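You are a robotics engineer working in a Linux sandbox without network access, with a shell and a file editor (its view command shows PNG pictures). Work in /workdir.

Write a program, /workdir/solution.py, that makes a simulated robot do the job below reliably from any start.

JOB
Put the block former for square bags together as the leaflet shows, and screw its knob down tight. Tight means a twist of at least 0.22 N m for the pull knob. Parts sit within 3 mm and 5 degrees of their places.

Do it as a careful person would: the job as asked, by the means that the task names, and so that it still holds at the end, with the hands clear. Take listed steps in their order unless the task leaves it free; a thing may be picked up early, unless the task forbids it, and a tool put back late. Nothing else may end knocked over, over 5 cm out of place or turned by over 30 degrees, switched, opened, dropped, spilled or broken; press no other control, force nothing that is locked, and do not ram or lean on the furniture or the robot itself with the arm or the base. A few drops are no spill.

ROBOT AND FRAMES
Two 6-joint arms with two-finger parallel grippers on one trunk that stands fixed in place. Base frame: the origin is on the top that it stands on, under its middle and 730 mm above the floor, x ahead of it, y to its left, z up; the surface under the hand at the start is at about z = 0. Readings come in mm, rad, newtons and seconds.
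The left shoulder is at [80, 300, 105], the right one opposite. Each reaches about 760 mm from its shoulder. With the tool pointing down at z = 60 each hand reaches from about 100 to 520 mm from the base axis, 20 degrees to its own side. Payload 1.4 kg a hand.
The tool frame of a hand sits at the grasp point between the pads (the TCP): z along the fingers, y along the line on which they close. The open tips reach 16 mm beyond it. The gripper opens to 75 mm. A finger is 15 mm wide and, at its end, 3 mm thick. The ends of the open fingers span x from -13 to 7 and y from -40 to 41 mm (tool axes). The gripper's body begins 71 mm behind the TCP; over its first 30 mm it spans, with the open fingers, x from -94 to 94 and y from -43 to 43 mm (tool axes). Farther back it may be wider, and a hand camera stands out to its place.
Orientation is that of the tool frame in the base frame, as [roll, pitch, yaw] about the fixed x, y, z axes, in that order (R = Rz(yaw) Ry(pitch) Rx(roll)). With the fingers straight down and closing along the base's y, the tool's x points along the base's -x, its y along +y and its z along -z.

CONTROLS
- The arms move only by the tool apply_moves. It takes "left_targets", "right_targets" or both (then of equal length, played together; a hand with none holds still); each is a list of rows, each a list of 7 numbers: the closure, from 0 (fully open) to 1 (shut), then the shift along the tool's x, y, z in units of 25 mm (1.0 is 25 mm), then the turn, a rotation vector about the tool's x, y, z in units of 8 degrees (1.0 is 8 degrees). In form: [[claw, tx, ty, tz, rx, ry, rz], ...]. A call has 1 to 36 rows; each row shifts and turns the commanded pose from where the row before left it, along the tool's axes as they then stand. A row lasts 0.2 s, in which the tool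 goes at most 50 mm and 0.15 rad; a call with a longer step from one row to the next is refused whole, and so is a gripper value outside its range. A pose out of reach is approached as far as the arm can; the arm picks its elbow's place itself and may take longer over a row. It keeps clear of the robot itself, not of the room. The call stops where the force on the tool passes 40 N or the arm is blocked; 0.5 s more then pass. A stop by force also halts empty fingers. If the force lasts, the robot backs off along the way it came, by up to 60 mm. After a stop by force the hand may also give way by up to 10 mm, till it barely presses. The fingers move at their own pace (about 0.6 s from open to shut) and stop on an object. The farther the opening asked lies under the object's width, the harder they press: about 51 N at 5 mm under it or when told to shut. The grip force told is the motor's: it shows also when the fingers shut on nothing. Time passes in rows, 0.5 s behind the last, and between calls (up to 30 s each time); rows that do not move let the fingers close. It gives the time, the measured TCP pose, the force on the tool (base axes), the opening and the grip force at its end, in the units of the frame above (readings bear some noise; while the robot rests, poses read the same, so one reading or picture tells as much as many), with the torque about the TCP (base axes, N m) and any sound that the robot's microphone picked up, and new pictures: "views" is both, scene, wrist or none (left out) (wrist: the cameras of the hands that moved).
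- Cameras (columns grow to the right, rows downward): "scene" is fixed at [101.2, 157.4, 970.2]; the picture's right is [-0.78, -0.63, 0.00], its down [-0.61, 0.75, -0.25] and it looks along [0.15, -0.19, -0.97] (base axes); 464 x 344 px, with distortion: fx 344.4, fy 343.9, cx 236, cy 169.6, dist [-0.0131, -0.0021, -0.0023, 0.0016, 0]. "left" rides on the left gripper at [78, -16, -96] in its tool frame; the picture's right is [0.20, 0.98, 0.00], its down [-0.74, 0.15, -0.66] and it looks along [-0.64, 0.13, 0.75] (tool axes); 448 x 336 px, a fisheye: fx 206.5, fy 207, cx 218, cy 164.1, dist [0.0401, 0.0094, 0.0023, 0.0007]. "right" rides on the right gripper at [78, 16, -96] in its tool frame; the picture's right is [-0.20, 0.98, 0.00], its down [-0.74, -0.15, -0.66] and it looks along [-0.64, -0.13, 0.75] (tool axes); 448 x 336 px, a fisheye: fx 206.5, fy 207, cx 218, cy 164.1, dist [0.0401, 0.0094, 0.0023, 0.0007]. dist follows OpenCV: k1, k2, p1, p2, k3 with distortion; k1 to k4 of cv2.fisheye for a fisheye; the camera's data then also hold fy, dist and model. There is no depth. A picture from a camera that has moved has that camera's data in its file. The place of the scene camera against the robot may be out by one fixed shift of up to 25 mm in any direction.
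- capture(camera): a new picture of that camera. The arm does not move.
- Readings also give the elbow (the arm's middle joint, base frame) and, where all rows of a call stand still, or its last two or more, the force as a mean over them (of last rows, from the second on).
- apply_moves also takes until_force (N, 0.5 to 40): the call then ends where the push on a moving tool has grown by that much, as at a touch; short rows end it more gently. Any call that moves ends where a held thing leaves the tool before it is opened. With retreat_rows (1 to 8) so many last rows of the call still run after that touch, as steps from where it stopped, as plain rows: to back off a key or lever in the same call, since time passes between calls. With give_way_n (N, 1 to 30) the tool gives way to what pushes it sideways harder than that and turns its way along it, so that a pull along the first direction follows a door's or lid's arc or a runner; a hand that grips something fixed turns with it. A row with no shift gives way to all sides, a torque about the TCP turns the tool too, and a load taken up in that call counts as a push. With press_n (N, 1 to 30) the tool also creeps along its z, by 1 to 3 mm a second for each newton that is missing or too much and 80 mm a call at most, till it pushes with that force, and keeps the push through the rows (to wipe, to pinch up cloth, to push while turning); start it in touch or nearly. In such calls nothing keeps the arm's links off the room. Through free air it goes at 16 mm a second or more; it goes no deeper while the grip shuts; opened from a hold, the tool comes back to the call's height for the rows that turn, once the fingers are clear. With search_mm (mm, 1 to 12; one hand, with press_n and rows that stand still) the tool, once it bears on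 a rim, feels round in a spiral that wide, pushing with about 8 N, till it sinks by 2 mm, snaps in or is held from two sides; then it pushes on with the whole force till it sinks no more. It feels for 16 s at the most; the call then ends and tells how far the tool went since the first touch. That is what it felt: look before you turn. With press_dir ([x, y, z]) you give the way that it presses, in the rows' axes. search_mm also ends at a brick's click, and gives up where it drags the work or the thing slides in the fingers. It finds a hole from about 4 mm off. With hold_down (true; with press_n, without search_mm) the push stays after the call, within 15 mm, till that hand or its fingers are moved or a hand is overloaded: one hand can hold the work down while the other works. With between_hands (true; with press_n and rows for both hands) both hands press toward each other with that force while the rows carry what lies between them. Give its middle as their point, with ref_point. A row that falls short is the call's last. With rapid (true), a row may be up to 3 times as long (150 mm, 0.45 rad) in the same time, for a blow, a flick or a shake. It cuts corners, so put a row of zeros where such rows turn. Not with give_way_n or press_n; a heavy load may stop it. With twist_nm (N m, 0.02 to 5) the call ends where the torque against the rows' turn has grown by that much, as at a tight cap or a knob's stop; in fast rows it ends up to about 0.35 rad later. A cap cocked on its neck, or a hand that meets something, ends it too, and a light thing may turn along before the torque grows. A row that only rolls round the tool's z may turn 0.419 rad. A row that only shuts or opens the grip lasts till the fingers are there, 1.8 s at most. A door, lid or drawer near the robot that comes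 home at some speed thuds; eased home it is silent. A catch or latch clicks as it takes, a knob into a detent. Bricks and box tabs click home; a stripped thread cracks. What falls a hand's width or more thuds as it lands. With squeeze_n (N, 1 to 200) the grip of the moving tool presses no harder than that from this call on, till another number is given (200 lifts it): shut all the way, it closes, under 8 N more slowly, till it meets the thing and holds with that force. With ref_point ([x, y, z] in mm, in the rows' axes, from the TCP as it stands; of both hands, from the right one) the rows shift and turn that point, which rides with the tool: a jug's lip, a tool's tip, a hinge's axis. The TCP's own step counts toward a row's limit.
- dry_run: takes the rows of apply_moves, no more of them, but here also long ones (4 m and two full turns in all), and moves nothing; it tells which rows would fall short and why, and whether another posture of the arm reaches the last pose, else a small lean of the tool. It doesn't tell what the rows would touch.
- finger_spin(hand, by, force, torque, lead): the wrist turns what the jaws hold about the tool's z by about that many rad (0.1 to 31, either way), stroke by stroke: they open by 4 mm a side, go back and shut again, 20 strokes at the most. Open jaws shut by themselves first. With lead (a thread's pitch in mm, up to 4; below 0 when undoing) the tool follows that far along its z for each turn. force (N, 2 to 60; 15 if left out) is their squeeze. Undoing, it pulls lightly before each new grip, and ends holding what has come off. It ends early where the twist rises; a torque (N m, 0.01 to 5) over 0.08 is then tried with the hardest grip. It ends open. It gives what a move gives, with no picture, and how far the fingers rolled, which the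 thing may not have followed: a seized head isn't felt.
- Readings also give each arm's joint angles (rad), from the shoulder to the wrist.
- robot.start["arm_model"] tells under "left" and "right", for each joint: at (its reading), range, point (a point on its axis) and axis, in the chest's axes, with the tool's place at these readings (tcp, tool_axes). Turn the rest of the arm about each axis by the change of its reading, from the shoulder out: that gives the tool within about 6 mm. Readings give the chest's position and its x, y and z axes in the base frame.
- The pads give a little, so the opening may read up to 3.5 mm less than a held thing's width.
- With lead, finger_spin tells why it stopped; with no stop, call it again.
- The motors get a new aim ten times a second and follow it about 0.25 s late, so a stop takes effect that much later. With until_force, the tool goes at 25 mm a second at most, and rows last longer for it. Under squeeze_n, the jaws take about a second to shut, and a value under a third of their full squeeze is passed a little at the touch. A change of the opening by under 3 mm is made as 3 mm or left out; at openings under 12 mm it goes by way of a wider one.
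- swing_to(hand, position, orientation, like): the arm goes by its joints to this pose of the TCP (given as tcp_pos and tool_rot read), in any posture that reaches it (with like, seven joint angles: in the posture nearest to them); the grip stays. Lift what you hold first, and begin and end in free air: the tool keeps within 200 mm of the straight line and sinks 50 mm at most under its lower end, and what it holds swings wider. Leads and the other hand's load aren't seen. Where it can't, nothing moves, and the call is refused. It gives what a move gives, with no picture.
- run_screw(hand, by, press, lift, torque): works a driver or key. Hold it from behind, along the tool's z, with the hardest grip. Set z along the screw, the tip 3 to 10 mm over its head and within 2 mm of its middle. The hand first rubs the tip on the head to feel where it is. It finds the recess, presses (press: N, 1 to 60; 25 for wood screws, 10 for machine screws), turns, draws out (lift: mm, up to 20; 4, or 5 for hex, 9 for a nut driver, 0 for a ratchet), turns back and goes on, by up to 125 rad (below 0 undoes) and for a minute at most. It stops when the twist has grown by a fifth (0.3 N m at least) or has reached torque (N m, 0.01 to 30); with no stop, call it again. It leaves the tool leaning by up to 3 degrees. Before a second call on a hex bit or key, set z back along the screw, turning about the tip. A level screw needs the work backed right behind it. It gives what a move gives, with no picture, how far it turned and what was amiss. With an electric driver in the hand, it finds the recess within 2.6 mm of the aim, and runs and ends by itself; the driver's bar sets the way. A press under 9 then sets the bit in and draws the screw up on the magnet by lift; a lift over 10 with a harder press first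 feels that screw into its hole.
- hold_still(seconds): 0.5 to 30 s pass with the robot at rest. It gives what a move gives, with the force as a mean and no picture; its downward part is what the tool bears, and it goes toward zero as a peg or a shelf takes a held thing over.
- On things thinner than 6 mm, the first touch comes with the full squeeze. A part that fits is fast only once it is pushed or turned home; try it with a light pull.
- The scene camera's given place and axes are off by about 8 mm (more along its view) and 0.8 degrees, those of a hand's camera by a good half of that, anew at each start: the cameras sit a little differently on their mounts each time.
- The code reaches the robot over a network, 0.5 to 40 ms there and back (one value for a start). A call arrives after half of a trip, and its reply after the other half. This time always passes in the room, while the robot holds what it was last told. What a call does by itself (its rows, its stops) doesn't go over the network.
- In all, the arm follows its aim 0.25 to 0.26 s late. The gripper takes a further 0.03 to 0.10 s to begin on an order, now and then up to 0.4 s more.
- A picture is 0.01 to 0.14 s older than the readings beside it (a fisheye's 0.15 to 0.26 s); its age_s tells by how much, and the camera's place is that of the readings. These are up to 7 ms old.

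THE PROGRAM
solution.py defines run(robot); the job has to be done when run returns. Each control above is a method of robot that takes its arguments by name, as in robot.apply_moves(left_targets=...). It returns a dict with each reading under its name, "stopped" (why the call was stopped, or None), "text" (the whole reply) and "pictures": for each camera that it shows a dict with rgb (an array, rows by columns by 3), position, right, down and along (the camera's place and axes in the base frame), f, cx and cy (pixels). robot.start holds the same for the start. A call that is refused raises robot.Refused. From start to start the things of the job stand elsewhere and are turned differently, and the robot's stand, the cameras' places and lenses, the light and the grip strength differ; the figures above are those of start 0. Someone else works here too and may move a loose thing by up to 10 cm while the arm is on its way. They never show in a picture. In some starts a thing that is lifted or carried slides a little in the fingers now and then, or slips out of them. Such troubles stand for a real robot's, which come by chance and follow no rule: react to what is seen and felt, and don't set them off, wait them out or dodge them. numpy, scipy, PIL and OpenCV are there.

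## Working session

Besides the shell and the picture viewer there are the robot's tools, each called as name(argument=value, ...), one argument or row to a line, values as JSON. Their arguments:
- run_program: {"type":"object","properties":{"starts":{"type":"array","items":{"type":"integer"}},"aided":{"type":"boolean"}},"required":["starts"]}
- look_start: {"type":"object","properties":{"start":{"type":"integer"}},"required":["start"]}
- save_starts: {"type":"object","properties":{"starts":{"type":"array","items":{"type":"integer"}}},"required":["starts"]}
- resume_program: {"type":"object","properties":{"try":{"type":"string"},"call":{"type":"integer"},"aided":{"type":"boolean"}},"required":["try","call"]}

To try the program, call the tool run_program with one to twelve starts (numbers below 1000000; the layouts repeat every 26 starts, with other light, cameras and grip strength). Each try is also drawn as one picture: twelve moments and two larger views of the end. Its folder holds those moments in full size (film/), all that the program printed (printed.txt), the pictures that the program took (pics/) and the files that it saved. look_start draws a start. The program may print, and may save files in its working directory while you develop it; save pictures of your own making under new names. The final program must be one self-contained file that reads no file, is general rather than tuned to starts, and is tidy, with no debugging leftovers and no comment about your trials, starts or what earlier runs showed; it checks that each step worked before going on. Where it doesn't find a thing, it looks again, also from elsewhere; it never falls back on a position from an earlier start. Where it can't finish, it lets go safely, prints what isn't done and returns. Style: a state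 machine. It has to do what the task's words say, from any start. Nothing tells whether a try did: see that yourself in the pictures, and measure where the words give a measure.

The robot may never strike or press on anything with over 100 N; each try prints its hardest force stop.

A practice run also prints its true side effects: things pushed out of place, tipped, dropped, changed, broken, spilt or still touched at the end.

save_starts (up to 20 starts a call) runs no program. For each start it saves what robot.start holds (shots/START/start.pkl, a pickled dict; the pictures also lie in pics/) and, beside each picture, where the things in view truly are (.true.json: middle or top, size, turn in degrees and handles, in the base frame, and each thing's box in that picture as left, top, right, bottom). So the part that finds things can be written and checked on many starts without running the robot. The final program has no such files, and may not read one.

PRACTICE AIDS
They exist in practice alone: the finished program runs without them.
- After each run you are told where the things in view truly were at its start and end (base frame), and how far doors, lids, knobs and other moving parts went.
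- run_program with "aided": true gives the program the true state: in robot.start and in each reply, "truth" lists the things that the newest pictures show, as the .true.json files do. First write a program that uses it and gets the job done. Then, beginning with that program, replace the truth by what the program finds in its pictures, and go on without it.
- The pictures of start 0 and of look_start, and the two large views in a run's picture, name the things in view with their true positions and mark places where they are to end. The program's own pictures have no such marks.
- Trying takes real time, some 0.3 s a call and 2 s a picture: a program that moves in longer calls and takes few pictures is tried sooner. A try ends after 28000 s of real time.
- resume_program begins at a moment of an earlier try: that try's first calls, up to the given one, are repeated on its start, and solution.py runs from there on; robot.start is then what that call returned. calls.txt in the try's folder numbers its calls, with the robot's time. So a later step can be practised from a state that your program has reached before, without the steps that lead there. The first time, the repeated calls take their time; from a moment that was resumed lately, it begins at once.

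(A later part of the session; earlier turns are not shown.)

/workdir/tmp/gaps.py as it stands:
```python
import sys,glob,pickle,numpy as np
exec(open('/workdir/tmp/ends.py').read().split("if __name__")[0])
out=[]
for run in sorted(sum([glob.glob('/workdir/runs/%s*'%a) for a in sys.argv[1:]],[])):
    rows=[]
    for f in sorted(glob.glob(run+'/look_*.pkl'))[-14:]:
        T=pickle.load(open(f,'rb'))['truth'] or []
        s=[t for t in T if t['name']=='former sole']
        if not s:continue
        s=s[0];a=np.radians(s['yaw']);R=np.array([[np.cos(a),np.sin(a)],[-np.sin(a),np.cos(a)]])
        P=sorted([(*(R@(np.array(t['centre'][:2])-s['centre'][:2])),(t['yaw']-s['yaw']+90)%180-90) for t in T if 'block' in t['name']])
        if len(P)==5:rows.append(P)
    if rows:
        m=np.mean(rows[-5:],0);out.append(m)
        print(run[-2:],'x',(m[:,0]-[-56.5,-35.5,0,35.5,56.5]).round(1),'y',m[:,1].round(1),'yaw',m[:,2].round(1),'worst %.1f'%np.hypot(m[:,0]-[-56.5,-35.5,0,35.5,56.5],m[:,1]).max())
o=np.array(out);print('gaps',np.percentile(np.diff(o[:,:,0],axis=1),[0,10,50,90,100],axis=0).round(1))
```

```bash
cd /workdir && export OMP_NUM_THREADS=1 && python3 tmp/gaps.py 028 031 && ls runs | tail -15 && cat tmp/ends.py | head -40
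```

```text
54 x [-0.9 -0.7 -0.4 -1.  -1.3] y [ 0.8  1.1  0.6 -0.  -0.6] yaw [ 0.6  0.4 -0.6 -0.8 -0.8] worst 1.4
56 x [-0.1  1.   0.6  0.5  1.9] y [ 1.3  0.8  0.1 -0.3 -0.7] yaw [-1.  -1.4 -1.2 -0.4  0.2] worst 2.0
57 x [-0.4  0.1  0.   0.1  0.9] y [ 0.8 -0.2 -0.4 -0.2  0. ] yaw [-0.6 -0.6  0.   0.  -0.6] worst 0.9
59 x [ 0.1  0.4  0.1 -0.2 -0.2] y [0.3 0.4 0.2 1.5 1.9] yaw [0.6 0.6 0.8 0.8 1. ] worst 2.0
60 x [0.5 0.5 0.8 0.5 0.7] y [-0.3 -0.5  0.   0.5  0.6] yaw [-0.6 -0.6  0.4 -0.2 -0.6] worst 0.9
61 x [-0.9 -0.2 -0.1 -0.7 -0.8] y [1.1 0.6 0.6 0.1 0.2] yaw [-1. -1. -1. -1. -1.] worst 1.4
62 x [-1.6 -1.  -0.4 -0.7 -0. ] y [-0.3  0.2 -0.1 -0.7 -1. ] yaw [0.2 1.  0.  0.  1. ] worst 1.6
63 x [0.9 1.  0.3 0.8 1.3] y [1.8 1.1 0.4 0.2 0.4] yaw [-0.4 -0.4 -0.4  0.4 -0.4] worst 2.0
65 x [1.1 1.2 0.6 0.6 0.9] y [ 1.1  0.6  0.  -0.7 -1.2] yaw [-0.2 -0.2 -0.4 -1.  -1. ] worst 1.6
66 x [ 0.4  0.9  0.2 -0.2 -0. ] y [-6.6 -7.3 -6.3 -6.3 -6. ] yaw [0. 0. 0. 0. 0.] worst 7.3
68 x [-0.2  0.4 -0.  -0.2  0.5] y [1.  1.  0.4 0.4 0.4] yaw [ 0.  -1.  -0.6 -0.8 -1. ] worst 1.0
70 x [1.3 1.2 0.9 1.3 3. ] y [0.4 0.9 0.5 1.  1.3] yaw [0.2 0.2 0.2 0.6 0.6] worst 3.3
71 x [ 0.7  0.7  0.2 -0.3  0.1] y [-0.2 -0.1 -0.  -0.3 -0.8] yaw [0.  0.  0.  0.  0.2] worst 0.8
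72 x [-0.1  0.4  0.  -0.6 -0.9] y [-1.3 -1.2  0.   0.2  0.5] yaw [0.8 1.  1.  1.  1. ] worst 1.3
73 x [ 0.6  0.8  0.4 -0.1  0.4] y [ 0.2 -0.2 -0.1 -0.5 -0.1] yaw [-0.2  0.   0.  -0.2 -0.4] worst 0.8
74 x [1.1 1.2 0.6 1.3 2.2] y [ 1.3  0.6  0.  -1.  -1.9] yaw [-1. -1. -1. -2. -3.] worst 2.9
75 x [ 0.1  0.3 -0.2 -0.5 -0.5] y [-0.2 -0.6 -0.2 -0.4 -0.2] yaw [-0.6 -0.2 -0.2 -0.2 -0.2] worst 0.7
76 x [-0.1  1.   0.4  1.1  2.2] y [0.5 0.4 0.4 0.9 0.9] yaw [-0.2  0.   0.   0.8 -0.2] worst 2.4
77 x [-0.6  0.8  0.7  0.4  0.8] y [1.1 1.4 0.9 0.9 1.2] yaw [ 0.4 -0.6  0.   0.4  1. ] worst 1.6
78 x [ 0.9  0.9  0.4 -0.  -0. ] y [-0.7 -0.7 -0.4 -1.  -0.8] yaw [ 0.   0.   0.   0.  -0.2] worst 1.1
79 x [0.5 1.1 0.6 0.4 0.6] y [-1.7 -1.1 -0.6 -1.  -1.4] yaw [0.2 0.2 0.2 0.2 0.2] worst 1.8
80 x [0.6 0.9 0.5 0.1 0.3] y [1.4 1.3 0.5 0.5 1.1] yaw [0.8 0.  0.  0.  0. ] worst 1.6
81 x [-0.4 -0.1  0.4  0.1  1.3] y [ 0.9  0.5  0.3 -0.5 -0.5] yaw [-0.6 -0.2 -0.6 -0.6 -0.6] worst 1.4
82 x [0.6 0.7 0.2 0.7 1.8] y [ 0.1  0.3  0.  -0.4 -0.8] yaw [0.  0.  0.  0.  0.2] worst 1.9
gaps [[20.9 34.8 34.9 20.7]
 [21.  34.9 35.  20.9]
 [21.3 35.1 35.2 21.4]
 [22.  35.8 36.  22.2]
 [22.3 36.1 36.2 22.7]]
028_start70
029_start70
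030_start70
031_start71
031_start72
031_start73
031_start74
031_start75
031_start76
031_start77
031_start78
031_start79
031_start80
031_start81
031_start82
import pickle,glob,sys,numpy as np
NM={'former sole':'sole','core block':'core','filler block':'filler','gusset block':'gusset','cover plate':'cover','pull knob':'knob'}
def rel(truth):
    s=[t for t in truth if t['name']=='former sole']
    if not s:return ''
    s=s[0];a=np.radians(s['yaw']);R=np.array([[np.cos(a),np.sin(a)],[-np.sin(a),np.cos(a)]]);out=[]
    for t in truth:
        if t['name'] in NM and t is not s:
            d=R@(np.array(t['centre'][:2])-s['centre'][:2])
            if abs(d[0])<75 and abs(d[1])<15 and t['centre'][2]>53:out.append((d[0],'%s(%.0f,%.0f,%.0f|%.0f)'%(NM[t['name']][:3],d[0],d[1],t['centre'][2],(t['yaw']-s['yaw']+90)%180-90)))
    return ' '.join(o[1] for o in sorted(out))
if __name__=='__main__':
  for d in sys.argv[1:]:
    print(d);last=None
    for f in sorted(glob.glob(d+'/look_*.pkl')):
        L=pickle.load(open(f,'rb'))
        if any(p[2] for p in L['parts']):continue
        r=rel(L['truth'] or [])
        if r and r.count('(')!=last:print('  ',f[-7:-4],r);last=r.count('(')
```

```bash
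cd /workdir && sed -n 1,270p src/g_scene.py
```

```text
# ----------------------------------------------------------------------------
# What is on the table, as the hand cameras show it
# ----------------------------------------------------------------------------
ON_TABLE = spread_of((0, 0, 0.1), (0.05, 0.05, 0))
IN_HAND = spread_of((2.0, 0.5, 2.0), (0.7, 2.0, 0.7))
# Ever wilder guesses of how a held part has moved: mm down, mm aside, degrees of swing, and their doubt
SLIPS = [((0, 3, 6, 10), (0,), (0,), 1), ((-4, 0, 5, 10, 16), (-6, 0, 6), range(-24, 25, 8), 4),
         ((0, 8), (0,), range(-96, 97, 8), 4)]
TABLE_CELLS = np.stack(np.meshgrid(np.arange(-100, 900, 10.0), np.arange(-800, 800, 10.0), 0.0, indexing='ij'), -1)[:, :, 0]
CLUTTER_HEIGHT = 42.0


def doubt_on_table(mm, degrees):
    return ON_TABLE + spread_of((mm, mm, 0), (0, 0, degrees))


def lattice(step, count):
    """Level points round the origin, so many steps to each side."""
    return np.array(at_height(itertools.product(step * np.arange(-count, count + 1), repeat=2), 0.0))


def both(matrix):
    return np.kron(np.eye(2), matrix)


def footprint_gap(shape, frame, points):
    """How far, seen from above, points lie outside a shape's bounding box."""
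    local = carry(inverse(frame), points * (1, 1, 0) + UP * carry(frame, shape.centre)[2])
    return np.linalg.norm(np.maximum(np.maximum(shape.low - local, local - shape.high), 0), axis=-1)


class Part:
    """A part whose pose is kept in the base frame, or in the tool frame of the arm that holds it."""

    def __init__(self, kind, frame):
        self.kind, self.shape, self.frame = kind, SHAPES[kind], frame
        self.holder, self.seat = None, None
        self.trust, self.nearest, self.sight, self.match = 0, np.inf, None, None

    def correct(self, step):
        self.frame = pose(self.frame[:3, 3] + step[:3], rotation(step[3:]) @ self.frame[:3, :3])

    def where(self):
        return self.frame if self.holder is None else self.holder.tool() @ self.frame

    def middle(self):
        return carry(self.where(), self.shape.centre)


class Sight(Picture):
    """A picture from a hand camera, with the arm's joints at that moment."""

    def __init__(self, arm, data):
        super().__init__(data, arm.cast)
        self.arm, self.joints = arm, arm.joints
        self.explanations, self.former_missed = {}, False
        self.hand = hand_shape(round(arm.opening * 2) / 2)
        self.hand_depth = self.depth_map([self.own_hand()])
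        self.open_view = self.usable & (cv2.dilate(np.isfinite(self.hand_depth).astype(np.uint8), np.ones((5, 5))) == 0)

    def camera(self):
        return self.arm.tool(self.joints) @ self.arm.mount()

    def own_hand(self):
        return self.hand, inverse(self.arm.mount())

    def frame_of(self, part):
        if part.holder is self.arm:
            return inverse(self.arm.mount()) @ part.frame
        return inverse(self.camera()) @ part.where()

    def camera_slopes(self):
        """How the camera moves, in its own axes, with each of the arm's errors."""
        camera, errors, slopes = self.camera(), self.arm.errors, []
        for index in range(len(errors)):
            errors[index] += 1e-4
            slopes.append(step_between(camera, self.camera()) / 1e-4)
            errors[index] -= 1e-4
        return np.array(slopes).T

    def slopes(self, frame, camera_slopes, part=None, in_hand=False):
        """How a thing seen at this pose moves, in its own axes, with all that the filter estimates."""
        slopes = np.zeros((6, len(self.arm.rig.belief.spread)))
        moved = np.vstack([camera_slopes[:3] + np.cross(camera_slopes[3:].T, frame[:3, 3]).T, camera_slopes[3:]])
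        used = MOUNT if in_hand else slice(None)
        slopes[:, self.arm.slot[used]] = -(both(frame[:3, :3].T) @ moved)[:, used]
        if part is not None:
            slopes[:, part.slot] = both(part.frame[:3, :3].T)
        return slopes

    def patches(self, kind, ignored=False):
        """Area and middle of each patch that has a part's colour."""
        mask = np.uint8((self.shares[kind] > 0.5) & self.open_view & np.logical_not(ignored))
        _, _, stats, centres = cv2.connectedComponentsWithStats(cv2.morphologyEx(mask, cv2.MORPH_OPEN, np.ones((3, 3))))
        return [(area, tuple(centre.round())) for area, centre in zip(stats[1:, cv2.CC_STAT_AREA], centres[1:]) if area > 30]

    def agreement(self, kind, window=slice(None)):
        """1 where a part's colour shows, -1 where the table does, and a little under 0 for anything else."""
        return 1.25 * self.shares[kind][window] - 0.75 * self.shares['table'][window] - 0.25

    def overlay(self, kind, frame, hidden, reach):
        """Slide a part's silhouette over its colour: best score, its pixel shift, and the share in view."""
        window, depth = self.silhouette(SHAPES[kind], frame, reach + 4)
        body = np.isfinite(depth)
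        if body.sum() < 12:
            return 0.0, np.zeros(2), 0.0
        ring = (cv2.dilate(body.astype(np.uint8), np.ones((7, 7))) > 0) & ~body
        if kind == 'sole':
            body[body] = carry(inverse(frame), self.pixel_rays[window][body] * depth[body, None])[:, 2] < PLATE_HEIGHT + 1
        body = cv2.erode(body.astype(np.uint8), np.ones((3, 3))) > 0
        shown = self.usable[window] & (hidden[window] > np.where(np.isfinite(depth), depth, depth.min()) - 2)
        scores = sum(cv2.matchTemplate(np.pad(gain * shown, reach).astype(np.float32), mask.astype(np.float32), cv2.TM_CCORR)
                     for gain, mask in ((self.agreement(kind, window), body), (-0.6 * self.shares[kind][window], ring)))
        row, column = np.unravel_index(scores.argmax(), scores.shape)
        return scores.max(), np.array([column, row]) - reach, (body & shown).sum()

    def locate(self, kind, guesses, spread, others, tries=1, slide=True):
        """The best match for a part, starting from those of the guessed poses that fit its colour best."""
        shape = SHAPES[kind]
        hidden = np.minimum(self.hand_depth, self.depth_map(others, self.window(shape, guesses[0], 60)))
        starts = []
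        for guess in guesses:
            moves = np.vstack([edge_slopes(self, guess, shape.centre[None], normal[None])[0] for normal in np.eye(2)])
            doubt = moves @ spread @ moves.T
            reach = int(min(40, 3 * np.sqrt(np.trace(doubt))))
            score, moved, _ = self.overlay(kind, guess, hidden, reach * (slide and reach > 2))
            starts.append((score, guess, guess @ nudge(spread @ moves.T @ np.linalg.solve(doubt, moved))))
        starts.sort(key=lambda start: -start[0])
        reaches = (5, 3, 2, 2) if reach > 2 else (3, 2, 2)
        best = None
        for _, guess, start in starts[:tries]:
            match = Match(self, shape, guess, spread, start, others + [self.own_hand()], reaches)
            score, _, match.area = self.overlay(kind, match.frame, hidden, 0)
            match.colour = score / max(match.area, 1)
            match.merit = match.support + 0.5 * match.colour - 0.002 * match.surprise
            if best is None or match.merit > best.merit:
                best = match
        return best


class Scene:
    def __init__(self, rig):
        self.rig, self.belief = rig, rig.belief
        self.parts, self.seated, self.sights = [], {}, []
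        self.leaflet, self.wall, self.shaken = None, None, False
        self.bare = np.zeros(TABLE_CELLS.shape[:2], bool)
        self.cluttered = ~self.bare
        overview = rig.robot.start['pictures']['scene']
        self.overview = Picture(overview, colour_cast(overview['rgb']))

    def bodies(self, sight, without=None):
        """All known things but one, in the frame of a camera."""
        bodies = [(part.shape, sight.frame_of(part)) for part in self.parts if part is not without]
        if self.leaflet is not None:
            bodies.append((LEAFLET, inverse(sight.camera()) @ self.leaflet))
        other = sight.arm.other
        return bodies + [(hand_shape(round(other.opening)), inverse(sight.camera()) @ other.tool())]

    def loose(self, kind=None):
        return [part for part in self.parts if not part.holder and not part.seat and kind in (None, part.kind)]

    def free_seats(self, kind=None):
        return [name for name, seat in SEATS.items() if name not in self.seated and kind in (None, seat.kind)]

    def missing(self):
        """The kinds of which fewer parts are known than the former needs."""
        return list(collections.Counter(seat.kind for seat in SEATS.values())
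                    - collections.Counter(part.kind for part in self.parts))

    def doubtful_seats(self):
        """The seats into which a lost part may have dropped, with the pose that it would have there."""
        return [(name, self.seated['sole'].frame @ SEATS[name].place) for name in self.free_seats()
                if SEATS[name].kind in self.missing() and SEATS[name].anchor in self.seated]

    def misfit(self, name):
        """How far a seated part is from its place on the sole: mm aside, mm up, and degrees."""
        part, place = self.seated[name], self.seated['sole'].frame @ SEATS[name].place
        step = step_between(place, most_like(part.kind, part.frame, place))
        return np.array([length(step[:2]), step[2], length(step[3:]) / DEG])

    def look(self, arm, search=False):
        sight = Sight(arm, arm.picture())
        self.study(sight, search or bool(self.missing()))
        return sight

    def forget(self, part):
        self.parts = [other for other in self.parts if other is not part]
        self.seated.pop(part.seat, None)
        part.seat = None

    def take(self, part, arm):
        """The jaws have shut on a part, which squares it up between them."""
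        frame = inverse(arm.tool()) @ part.frame
        nearest = frame[:3, np.abs(frame[1, :3]).argmax()]
        square = np.cross(nearest * np.sign(nearest[1]), (0, 1, 0))
        frame = pose(matrix=rotation(square)) @ frame
        part.frame = shift(y=-carry(frame, part.shape.centre)[1]) @ frame
        self.seated.pop(part.seat, None)
        part.holder, part.seat, arm.load = arm, None, part
        self.belief.fade(part.slot, 0, 1.5 * IN_HAND)

    def let_go(self, arm, seat=None):
        """The part in the hand now rests on the table, or in the named seat."""
        part, arm.load = arm.load, None
        part.frame = shift(z=SEATS[seat].place[2, 3] if seat else 0.0) @ at_rest(part.kind, part.where())
        part.holder, part.seat, part.nearest = None, seat, np.inf
        self.belief.fade(part.slot, 0, doubt_on_table(6, 4))
        if seat:
            self.seated[seat] = part

    def jostle(self, mm, degrees):
        """The former may have been pushed as a whole, and its parts within their play."""
        self.belief.fade(self.seated['sole'].slot, 1, doubt_on_table(mm, degrees))
        for name, seat in SEATS.items():
            if name in self.seated and seat.anchor:
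                part, anchor = self.seated[name], self.seated[seat.anchor]
                place = anchor.frame @ inverse(SEATS[seat.anchor].place) @ seat.place
                step = step_between(place, most_like(part.kind, part.frame, place))
                part.frame = place @ nudge(step * (0.5, 0.5, 1, 0.5, 0.5, 1 if seat.anchor == 'sole' else 0.5))
                slopes = np.eye(6)
                slopes[:3, 3:] = np.cross(np.eye(3), part.frame[:3, 3] - anchor.frame[:3, 3]).T
                play = spread_of(seat.play[:3], (0.15, 0.15, seat.play[3]))
                self.belief.tie(part.slot, anchor.slot, slopes, both(part.frame[:3, :3]) * play)

    def table_seen(self):
        seen = np.zeros(TABLE_CELLS.shape[:2], bool)
        for sight in [self.overview] + self.sights:
            pixels = sight.project(carry(inverse(sight.camera()), TABLE_CELLS))
            seen |= sight.inside(pixels) & (sight.look_up(sight.shares['table'], pixels) > 0.7)
        return seen

    def map_table(self):
        """Where no picture shows the bare table or a known part, something else may be lying."""
        self.bare |= self.table_seen()
        for part in self.loose():
            self.bare |= footprint_gap(part.shape, part.frame, TABLE_CELLS) < 25
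        patches = cv2.morphologyEx(np.uint8(~self.bare), cv2.MORPH_OPEN, np.ones((5, 5)))
        self.cluttered = cv2.dilate(patches, np.ones((7, 7))) > 0

    def clutter_at(self, points):
        cells = np.round((points[..., :2] - TABLE_CELLS[0, 0, :2]) / 10).astype(int)
        cells = np.clip(cells, 0, np.array(self.cluttered.shape) - 1)
        return self.cluttered[cells[..., 0], cells[..., 1]]

    def measure_mount(self, sight):
        """The outline of the fingers tells how the camera sits on the hand."""
        for _ in range(2):
            hand, guess = sight.own_hand()
            slopes = sight.slopes(guess, sight.camera_slopes(), in_hand=True)
            spread = self.belief.foresee(slopes)
            starts = [shift(x, y) @ guess for x in (-4, 0, 4) for y in (-4, 0, 4)]
            match = max((Match(sight, hand, guess, spread, start, [], (6, 4, 2, 2)) for start in starts),
                        key=lambda match: match.support)
            if match.support > 0.8:
                self.belief.update(slopes, match.information, match.pull)
                sight.hand_depth = sight.depth_map([sight.own_hand()])
                return True
        return False

    def settle_drift(self, sight):
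        """The small errors that the arm's model leaves change as the arm moves on."""
        arm = sight.arm
        keep = np.exp(-0.02 - length(sight.joints - arm.looked_from) / 0.6)
        self.belief.fade(arm.slot[DRIFT], keep, ARM_DOUBT[DRIFT] * np.sqrt(1 - keep ** 2))
        arm.errors[DRIFT] *= keep
        arm.looked_from = sight.joints

    def study(self, sight, search=True):
        """Follow the known parts in a picture, then look in it for others."""
        self.settle_drift(sight)
```

```bash
cd /workdir && sed -n 270,525p src/g_scene.py
```

```text
        self.settle_drift(sight)
        camera_slopes = sight.camera_slopes()
        parts = sorted(self.parts, key=lambda part: length(sight.frame_of(part)[:3, 3]))
        missed = [part for part in parts if part.holder in (None, sight.arm) and not self.follow(sight, part, camera_slopes)]
        if any(part.seat and not self.is_buried(part) for part in missed):
            self.find_former(sight, camera_slopes, self.top_part() in missed or not self.former_in(sight))
            sight.former_missed = not self.former_in(sight)
        if search and self.former_in(sight):
            self.search_seats(sight, camera_slopes)
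        while search and self.search(sight, camera_slopes):
            pass

    def former_in(self, sight):
        return any(part.sight is sight for part in self.seated.values() if part.kind != 'knob' and not self.is_buried(part))

    def is_buried(self, part):
        """Under its blocks only a rim of the sole shows, which mirrors the table's colour."""
        return part.seat == 'sole' and 'first filler' in self.seated

    def follow(self, sight, part, camera_slopes):
        """Correct a part's pose by a picture; False if the part should show there and does not."""
        guess, others = sight.frame_of(part), self.bodies(sight, part)
        points = carry(guess, part.shape.points[::4])
        shown = sight.inside(sight.project(points)) & (hit_distance(points, others + [sight.own_hand()], -1) > 1)
        loose = part.holder is None and part.seat is None
        if shown.mean() < (0.45 if loose else 0.1):
            return True
        slopes = sight.slopes(guess, camera_slopes, part, part.holder is not None)
        if part.holder:
            match = self.match_in_hand(sight, part, slopes, others)
        else:
            match = sight.locate(part.kind, [guess], self.belief.foresee(slopes), others, slide=not self.is_buried(part))
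        coloured = match.colour > (0.3 if match.support < 0.85 else -0.05) or self.is_buried(part)
        if match.support > (0.42 if part.holder and part.kind == 'knob' else 0.55) and coloured and match.surprise < 40:
            self.belief.update(slopes, match.information, match.pull_toward(guess))
            part.trust, part.sight, part.match = min(part.trust + 1, 3), sight, match
        elif loose and match.area > 60:
            gone, close = match.colour < -0.1, match.range < 330
            part.trust -= 2 * gone + close + (gone and close)
            if part.trust < 0:
                self.forget(part)
        return part.sight is sight or match.support > 0.45 and match.colour > 0.8

    def top_part(self):
        return next(self.seated[name] for name in ('cover', 'core', 'sole') if name in self.seated)

    def former_fit(self, sight, gains, moved, shifts):
        """For the former, moved so and then by each shift: its pixels of the right colour, in view, and in all."""
        camera = sight.camera()
        bodies = [(part.shape, inverse(camera) @ moved @ part.frame) for part in self.seated.values()]
        middle = carry(bodies[0][1], FORMER.centre)
        rays = middle + lattice(7.0, 18)[:, :2] @ np.linalg.svd(middle[None])[2][1:]
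        depths = np.array([hit_distance(rays, [body]) for body in bodies])
        hit = np.isfinite(depths.min(0))
        rays, owners, points = rays[hit], depths.argmin(0)[hit], rays[hit] * depths.min(0)[hit, None]
        areas = (7.0 * sight.focal[0]) ** 2 * length(middle) / np.linalg.norm(rays, axis=1) ** 3
        areas *= (owners > 0) | (np.abs(carry(camera, points)[:, 2] - PLATE_HEIGHT) < 1)
        shifted = points + (shifts @ camera[:3, :3])[:, None]
        columns, rows = np.clip(sight.project(shifted).round().astype(int), 0, (sight.width - 1, sight.height - 1)).T
        found = gains[owners[:, None], rows, columns].T
        areas = areas * (points ** 2).sum(1) / (shifted ** 2).sum(2)
        return (areas * [found, found != 0, np.ones(found.shape)]).sum(2)

    def find_former(self, sight, camera_slopes, doubted):
        """The former may have been turned or pushed as a whole: find the least move after which its colours fit."""
        sole, parts = self.seated['sole'].frame, list(self.seated.values())
        others = sight.depth_map([(part.shape, sight.frame_of(part)) for part in self.parts if part.holder])
        gains = np.array([sight.agreement(part.kind) * sight.open_view * np.isinf(others) for part in parts])
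        moved, still = np.eye(4), np.zeros((1, 3))
        before, in_view, _ = self.former_fit(sight, gains, moved, still)[:, 0]
        if before > 0.7 * in_view and not doubted:
            return
        for step, angle, count in ((16.0, 12 * DEG, 7), (6.0, 4 * DEG, 3), (2.0, 1.3 * DEG, 3)):
            shifts, options = lattice(step, count), []
            for index in range(-count, count + 1):
                turned_ = spun(moved, carry(moved, sole[:3, 3]), index * angle)
                effort = np.linalg.norm(shifts + carry(turned_, sole[:3, 3]) - sole[:3, 3], axis=1) + abs(yaw_of(turned_)) / DEG
                scores = self.former_fit(sight, gains, turned_, shifts)[0] * (1 - effort / 600)
                options.append((scores.max(), pose(shifts[scores.argmax()]) @ turned_))
            moved = max(options, key=lambda option: option[0])[1]
        after, in_view, whole = self.former_fit(sight, gains, moved, still)[:, 0]
        needed = np.interp(length(carry(moved, sole[:3, 3]) - sole[:3, 3]), (15, 40), (0.45, 0.7))
        if after > max(0.5 * in_view, before + 0.03 * in_view + 40) and in_view > needed * whole:
            for part in parts:
                part.frame, part.sight = moved @ part.frame, None
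            self.jostle(4.0, 3.0)
            for part in parts[::-1]:
                self.follow(sight, part, camera_slopes)

    def match_in_hand(self, sight, part, slopes, others):
        """A held part may have slid or swung between the pads; a wilder guess has to fit clearly better."""
        to_camera, own, best = inverse(sight.arm.mount()), slopes[:, part.slot], None
        down = sight.arm.tool()[:3, :3].T @ -UP * (1, 0, 1)
        across = np.cross(down, (0, 1, 0))
        for drops, sides, swings, doubt in SLIPS:
            guesses = [to_camera @ pose(drop * down + side * across) @ turn(y=swing * DEG) @ part.frame
                       for drop, side, swing in itertools.product(drops, sides, swings)]
            spread = self.belief.foresee(slopes) + own @ np.diag(doubt * IN_HAND) ** 2 @ own.T
            match = sight.locate(part.kind, guesses, spread, others, tries=4 * doubt, slide=False)
            if best is None or match.merit > best.merit + 0.08:
                best, added = match, doubt * IN_HAND
            if best.support > 0.62:
                break
        self.belief.fade(part.slot, 1, added)
        return best

    def search_seats(self, sight, camera_slopes):
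        for name, place in self.doubtful_seats():
            part, doubt = Part(SEATS[name].kind, place), spread_of((2, 2, SEATS[name].play[2] + 1), (0.3, 0.3, 3))
            guess = sight.frame_of(part)
            spread = self.belief.foresee(sight.slopes(guess, camera_slopes)) + np.diag(doubt ** 2)
            match = sight.locate(part.kind, [guess], spread, self.bodies(sight), slide=False)
            if match.area > 150 and match.support > 0.68 and match.colour > 0.5 and match.surprise < 20:
                part.frame, part.seat, part.sight, part.match = sight.camera() @ match.frame, name, sight, match
                self.belief.enrol(part, doubt)
                self.parts.append(part)
                self.seated[name] = part

    def search(self, sight, camera_slopes):
        """Add the part that best explains a patch of colour which no known part accounts for."""
        sure = [(part.shape, sight.frame_of(part)) for part in self.parts
                if part.holder or part.seat or (part.sight is sight and part.nearest < 1.3 * part.match.range)]
        explained = cv2.dilate(np.uint8(np.isfinite(sight.depth_map(sure))), np.ones((5, 5))) > 0
        found = []
        for kind in filter(self.free_seats, SHAPES):
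            for patch in sight.patches(kind, explained):
                if (kind, patch) not in sight.explanations:
                    sight.explanations[kind, patch] = self.best_explanation(sight, kind, patch, camera_slopes)
                match = sight.explanations[kind, patch]
                found += [(match.merit * match.area ** 0.2, kind, patch, match)] if match else []
        if found:
            _, kind, patch, match = max(found, key=lambda entry: entry[0])
            sight.explanations[kind, patch] = None
            self.admit(sight, kind, match, camera_slopes)
        return bool(found)

    def best_explanation(self, sight, kind, patch, camera_slopes):
        """Parts are taken to stand until something has gone wrong; after that they may also lie."""
        ways = resting_poses(kind, 15)[:None if self.shaken else 1]
        matches = [self.explain(sight, kind, patch, poses, camera_slopes) for poses in ways]
        near = matches[:1] + [match for match in matches[1:] if match and match.range < 520]
        return max((match for match in near if match and self.is_convincing(sight, kind, match)), default=None,
                   key=lambda match: match.merit + 0.04 * (match is matches[0]))

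    def explain(self, sight, kind, patch, poses, camera_slopes):
        """The best match of a part that rests, in one of these poses, where a patch of its colour is seen."""
        camera, shape, (area, pixel) = sight.camera(), SHAPES[kind], patch
        ray = camera[:3, :3] @ sight.rays(pixel)
        bulk = carry(poses, PLATE_HEIGHT * UP if kind == 'sole' else shape.centre)
        spot = camera[:3, 3] + ray * (bulk[0, 2] - camera[2, 3]) / min(ray[2], -0.01)
        if not self.could_stand_at(spot):
            return None
        guesses = [inverse(camera) @ pose(spot - offset) @ each for each, offset in zip(poses, bulk)]
        seeming = [np.isfinite(sight.silhouette(shape, guess, 0)[1]).sum() for guess in guesses[:7:3]]
        if not 0.25 * min(seeming) < area < 2.5 * max(seeming):
            return None
        others = [(part.shape, sight.frame_of(part)) for part in self.parts
                  if (part.sight is sight or part.holder) and length((part.middle() - spot)[:2]) > 40]
        seen = self.belief.foresee(sight.slopes(inverse(camera) @ pose(spot), camera_slopes))
        spread = np.diag(np.r_[0, 0, seen[2, 2], np.full(2, np.trace(seen[3:5, 3:5]) / 2), 0] + doubt_on_table(25, 10) ** 2)
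        spread = both(poses[0, :3, :3].T) @ spread @ both(poses[0, :3, :3])
        match = sight.locate(kind, guesses, spread, others, tries=5)
        if match.colour > 0.6 and match.support < 0.78:
            match = sight.locate(kind, guesses, spread, others, tries=len(guesses))
        if SYMMETRY[kind] > np.pi:
            reversed_ = spun(match.frame, carry(match.frame, shape.centre), np.pi, camera[2, :3])
            match = max(match, sight.locate(kind, [reversed_], spread, others, slide=False), key=lambda match: match.merit)
        return match

    def is_convincing(self, sight, kind, match):
        """A good fit, nearly all in the picture, with table round it: the leaflet's drawings have paper."""
        if match.support < 0.62 or match.colour < 0.5:
            return False
        shape, camera = SHAPES[kind], sight.camera()
        whole = sight.inside(sight.project(carry(match.frame, shape.points))).mean()
        middle, size, angle = cv2.minAreaRect(np.float32(carry(camera @ match.frame, shape.skeleton)[:, :2]))
        corners = at_height(cv2.boxPoints((middle, (size[0] + 20, size[1] + 20), angle)), 0)
        ring = sight.project(carry(inverse(camera), np.vstack([np.linspace(a, b, 6) for a, b in loop(corners)])))
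        table, paper = [np.nansum(sight.look_up(sight.shares[name], ring)) for name in ('table', 'sole')]
        return whole > 0.75 and table > max(5, 1.5 * paper) and self.could_stand_at(np.r_[middle, 0])

    def could_stand_at(self, spot):
        robot = [(0, 0)] + [arm.chain.base[:2] for arm in self.rig.arms]
        behind = self.leaflet is not None and (np.abs(carry(inverse(self.leaflet), spot)[:2]) < (195, 80)).all()
        return (-80 < spot[0] < 820 and abs(spot[1]) < 750 and not behind
                and min(length(spot[:2] - point) for point in robot) > 75)

    def admit(self, sight, kind, match, camera_slopes):
        """Enter a newly matched part, unless one that was seen from nearer, or fits better, is in its place."""
        part = Part(kind, at_rest(kind, sight.camera() @ match.frame))
        rivals = [other for other in self.parts if length((other.middle() - part.middle())[:2]) < 30]
        for other in rivals:
            if other.sight is sight and other.match.merit > match.merit - 0.02:
                other.nearest = min(other.nearest, other.match.range)
                return
        if any(other.holder or other.seat or other.nearest < 0.9 * match.range for other in rivals):
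            return
        same = [other for other in rivals if other.kind == kind]
        before = same[0].frame if same else part.frame
        if same:
            same[0].frame, part = part.frame, same[0]
            self.belief.fade(part.slot, 0, doubt_on_table(30, 15))
        else:
            self.belief.enrol(part, doubt_on_table(30, 15))
        self.parts = [other for other in self.parts if other not in rivals] + [part]
        guess = sight.frame_of(part)
        self.belief.update(sight.slopes(guess, camera_slopes, part), match.information, match.pull_toward(guess))
        part.frame = most_like(kind, part.frame, before)
        part.trust, part.nearest, part.sight, part.match = 1, match.range, sight, match

    def find_leaflet(self, anew=False):
        """Search for the pose at which the leaflet's outline has paper inside and table outside."""
        rounds = [(35, 12 * DEG, 35)] * anew + [(12, 4 * DEG, 20), (4, 1.3 * DEG, 10)]
        for index, (step, angle, gap) in enumerate(rounds):
            if anew and index == 0:
                axes = np.arange(200, 900, step), np.arange(-700, 700, step), np.arange(-np.pi, np.pi, angle)
            else:
                axes = [middle + size * np.arange(-4, 5) for middle, size in
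                        zip((*self.leaflet[:2, 3], yaw_of(self.leaflet)), (step, step, angle))]
            poses = np.stack(np.meshgrid(*axes), -1).reshape(-1, 3)
            scores = np.concatenate([self.leaflet_scores(batch, gap) for batch in np.array_split(poses, len(poses) // 700)])
            self.leaflet = upright(*poses[scores.argmax()])
        self.find_wall()

    def find_wall(self):
        """The wall rises behind the leaflet, on the nearest line beyond which no table top is seen."""
        table = TABLE_CELLS[cv2.morphologyEx(np.uint8(self.table_seen()), cv2.MORPH_OPEN, np.ones((3, 3))) > 0]
        walls = [self.leaflet @ turn(z=angle * DEG) @ shift(y=depth) for angle in range(-14, 15, 2) for depth in range(60, 200, 8)]
        self.wall = min(walls, key=lambda wall: (wall[:3, 3] - (250, 0, 0)) @ wall[:3, 1]
                        + 2 * np.sum((table - wall[:3, 3]) @ wall[:3, 1] > 0))

    def leaflet_scores(self, poses, gap):
        slope = (LEAFLET_RIDGE - LEAFLET_FRONT) / length(LEAFLET_RIDGE - LEAFLET_FRONT)
        across, back = np.eye(3)[:2]
        pairs = [(LEAFLET_FRONT + x * across, slope, -back) for x in np.linspace(-170, 170, 7)]
        for side in (across, -across):
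            pairs += [(LEAFLET_FRONT + LEAFLET_HALF * side + distance * way, -side, side)
                      for way, distance in ((slope, 50), (slope, 110), (slope, 170), (back, 60), (back, 140))]
        face = [LEAFLET_FRONT + x * across + up * slope for x in np.linspace(-175, 175, 8) for up in (45, 80, 165, 200)]
        groups = [[edge + gap * inward for edge, inward, _ in pairs], [edge + gap * out for edge, _, out in pairs], face,
                  [LEAFLET_FRONT + x * across + up * slope for x, up in LEAFLET_YELLOW]]
        points = np.vstack(groups) @ about(2, poses[:, 2]).transpose(0, 2, 1) + (poses * (1, 1, 0))[:, None]
        scores = 0
        for sight in [self.overview] + self.sights:
            camera = sight.camera()
            pixels = sight.project(carry(inverse(camera), points))
            inside, outside, printed, spots = np.split(pixels, np.cumsum([len(group) for group in groups[:3]]), 1)
            paper, table = sight.shares['sole'] + sight.shares['knob'], sight.shares['table']
            scores += np.nansum(np.minimum(sight.look_up(paper, inside), sight.look_up(table, outside)), 1)
            scores -= np.nansum(sight.look_up(table, inside), 1) + np.nansum(sight.look_up(table, printed), 1)
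            yellow = cv2.dilate(sight.shares['cover'], np.ones((round(0.3 * gap + 3) * 2 + 1,) * 2))
            found = np.nan_to_num(sight.look_up(yellow, spots) - 0.5).sum(1)
            toward = camera[:3, 3] - points[:, -1]
            facing = (toward * (about(2, poses[:, 2]) @ np.cross(across, slope))).sum(1) / np.linalg.norm(toward, axis=1)
            scores += 8 * (facing > 0.15) * found
        return scores
```

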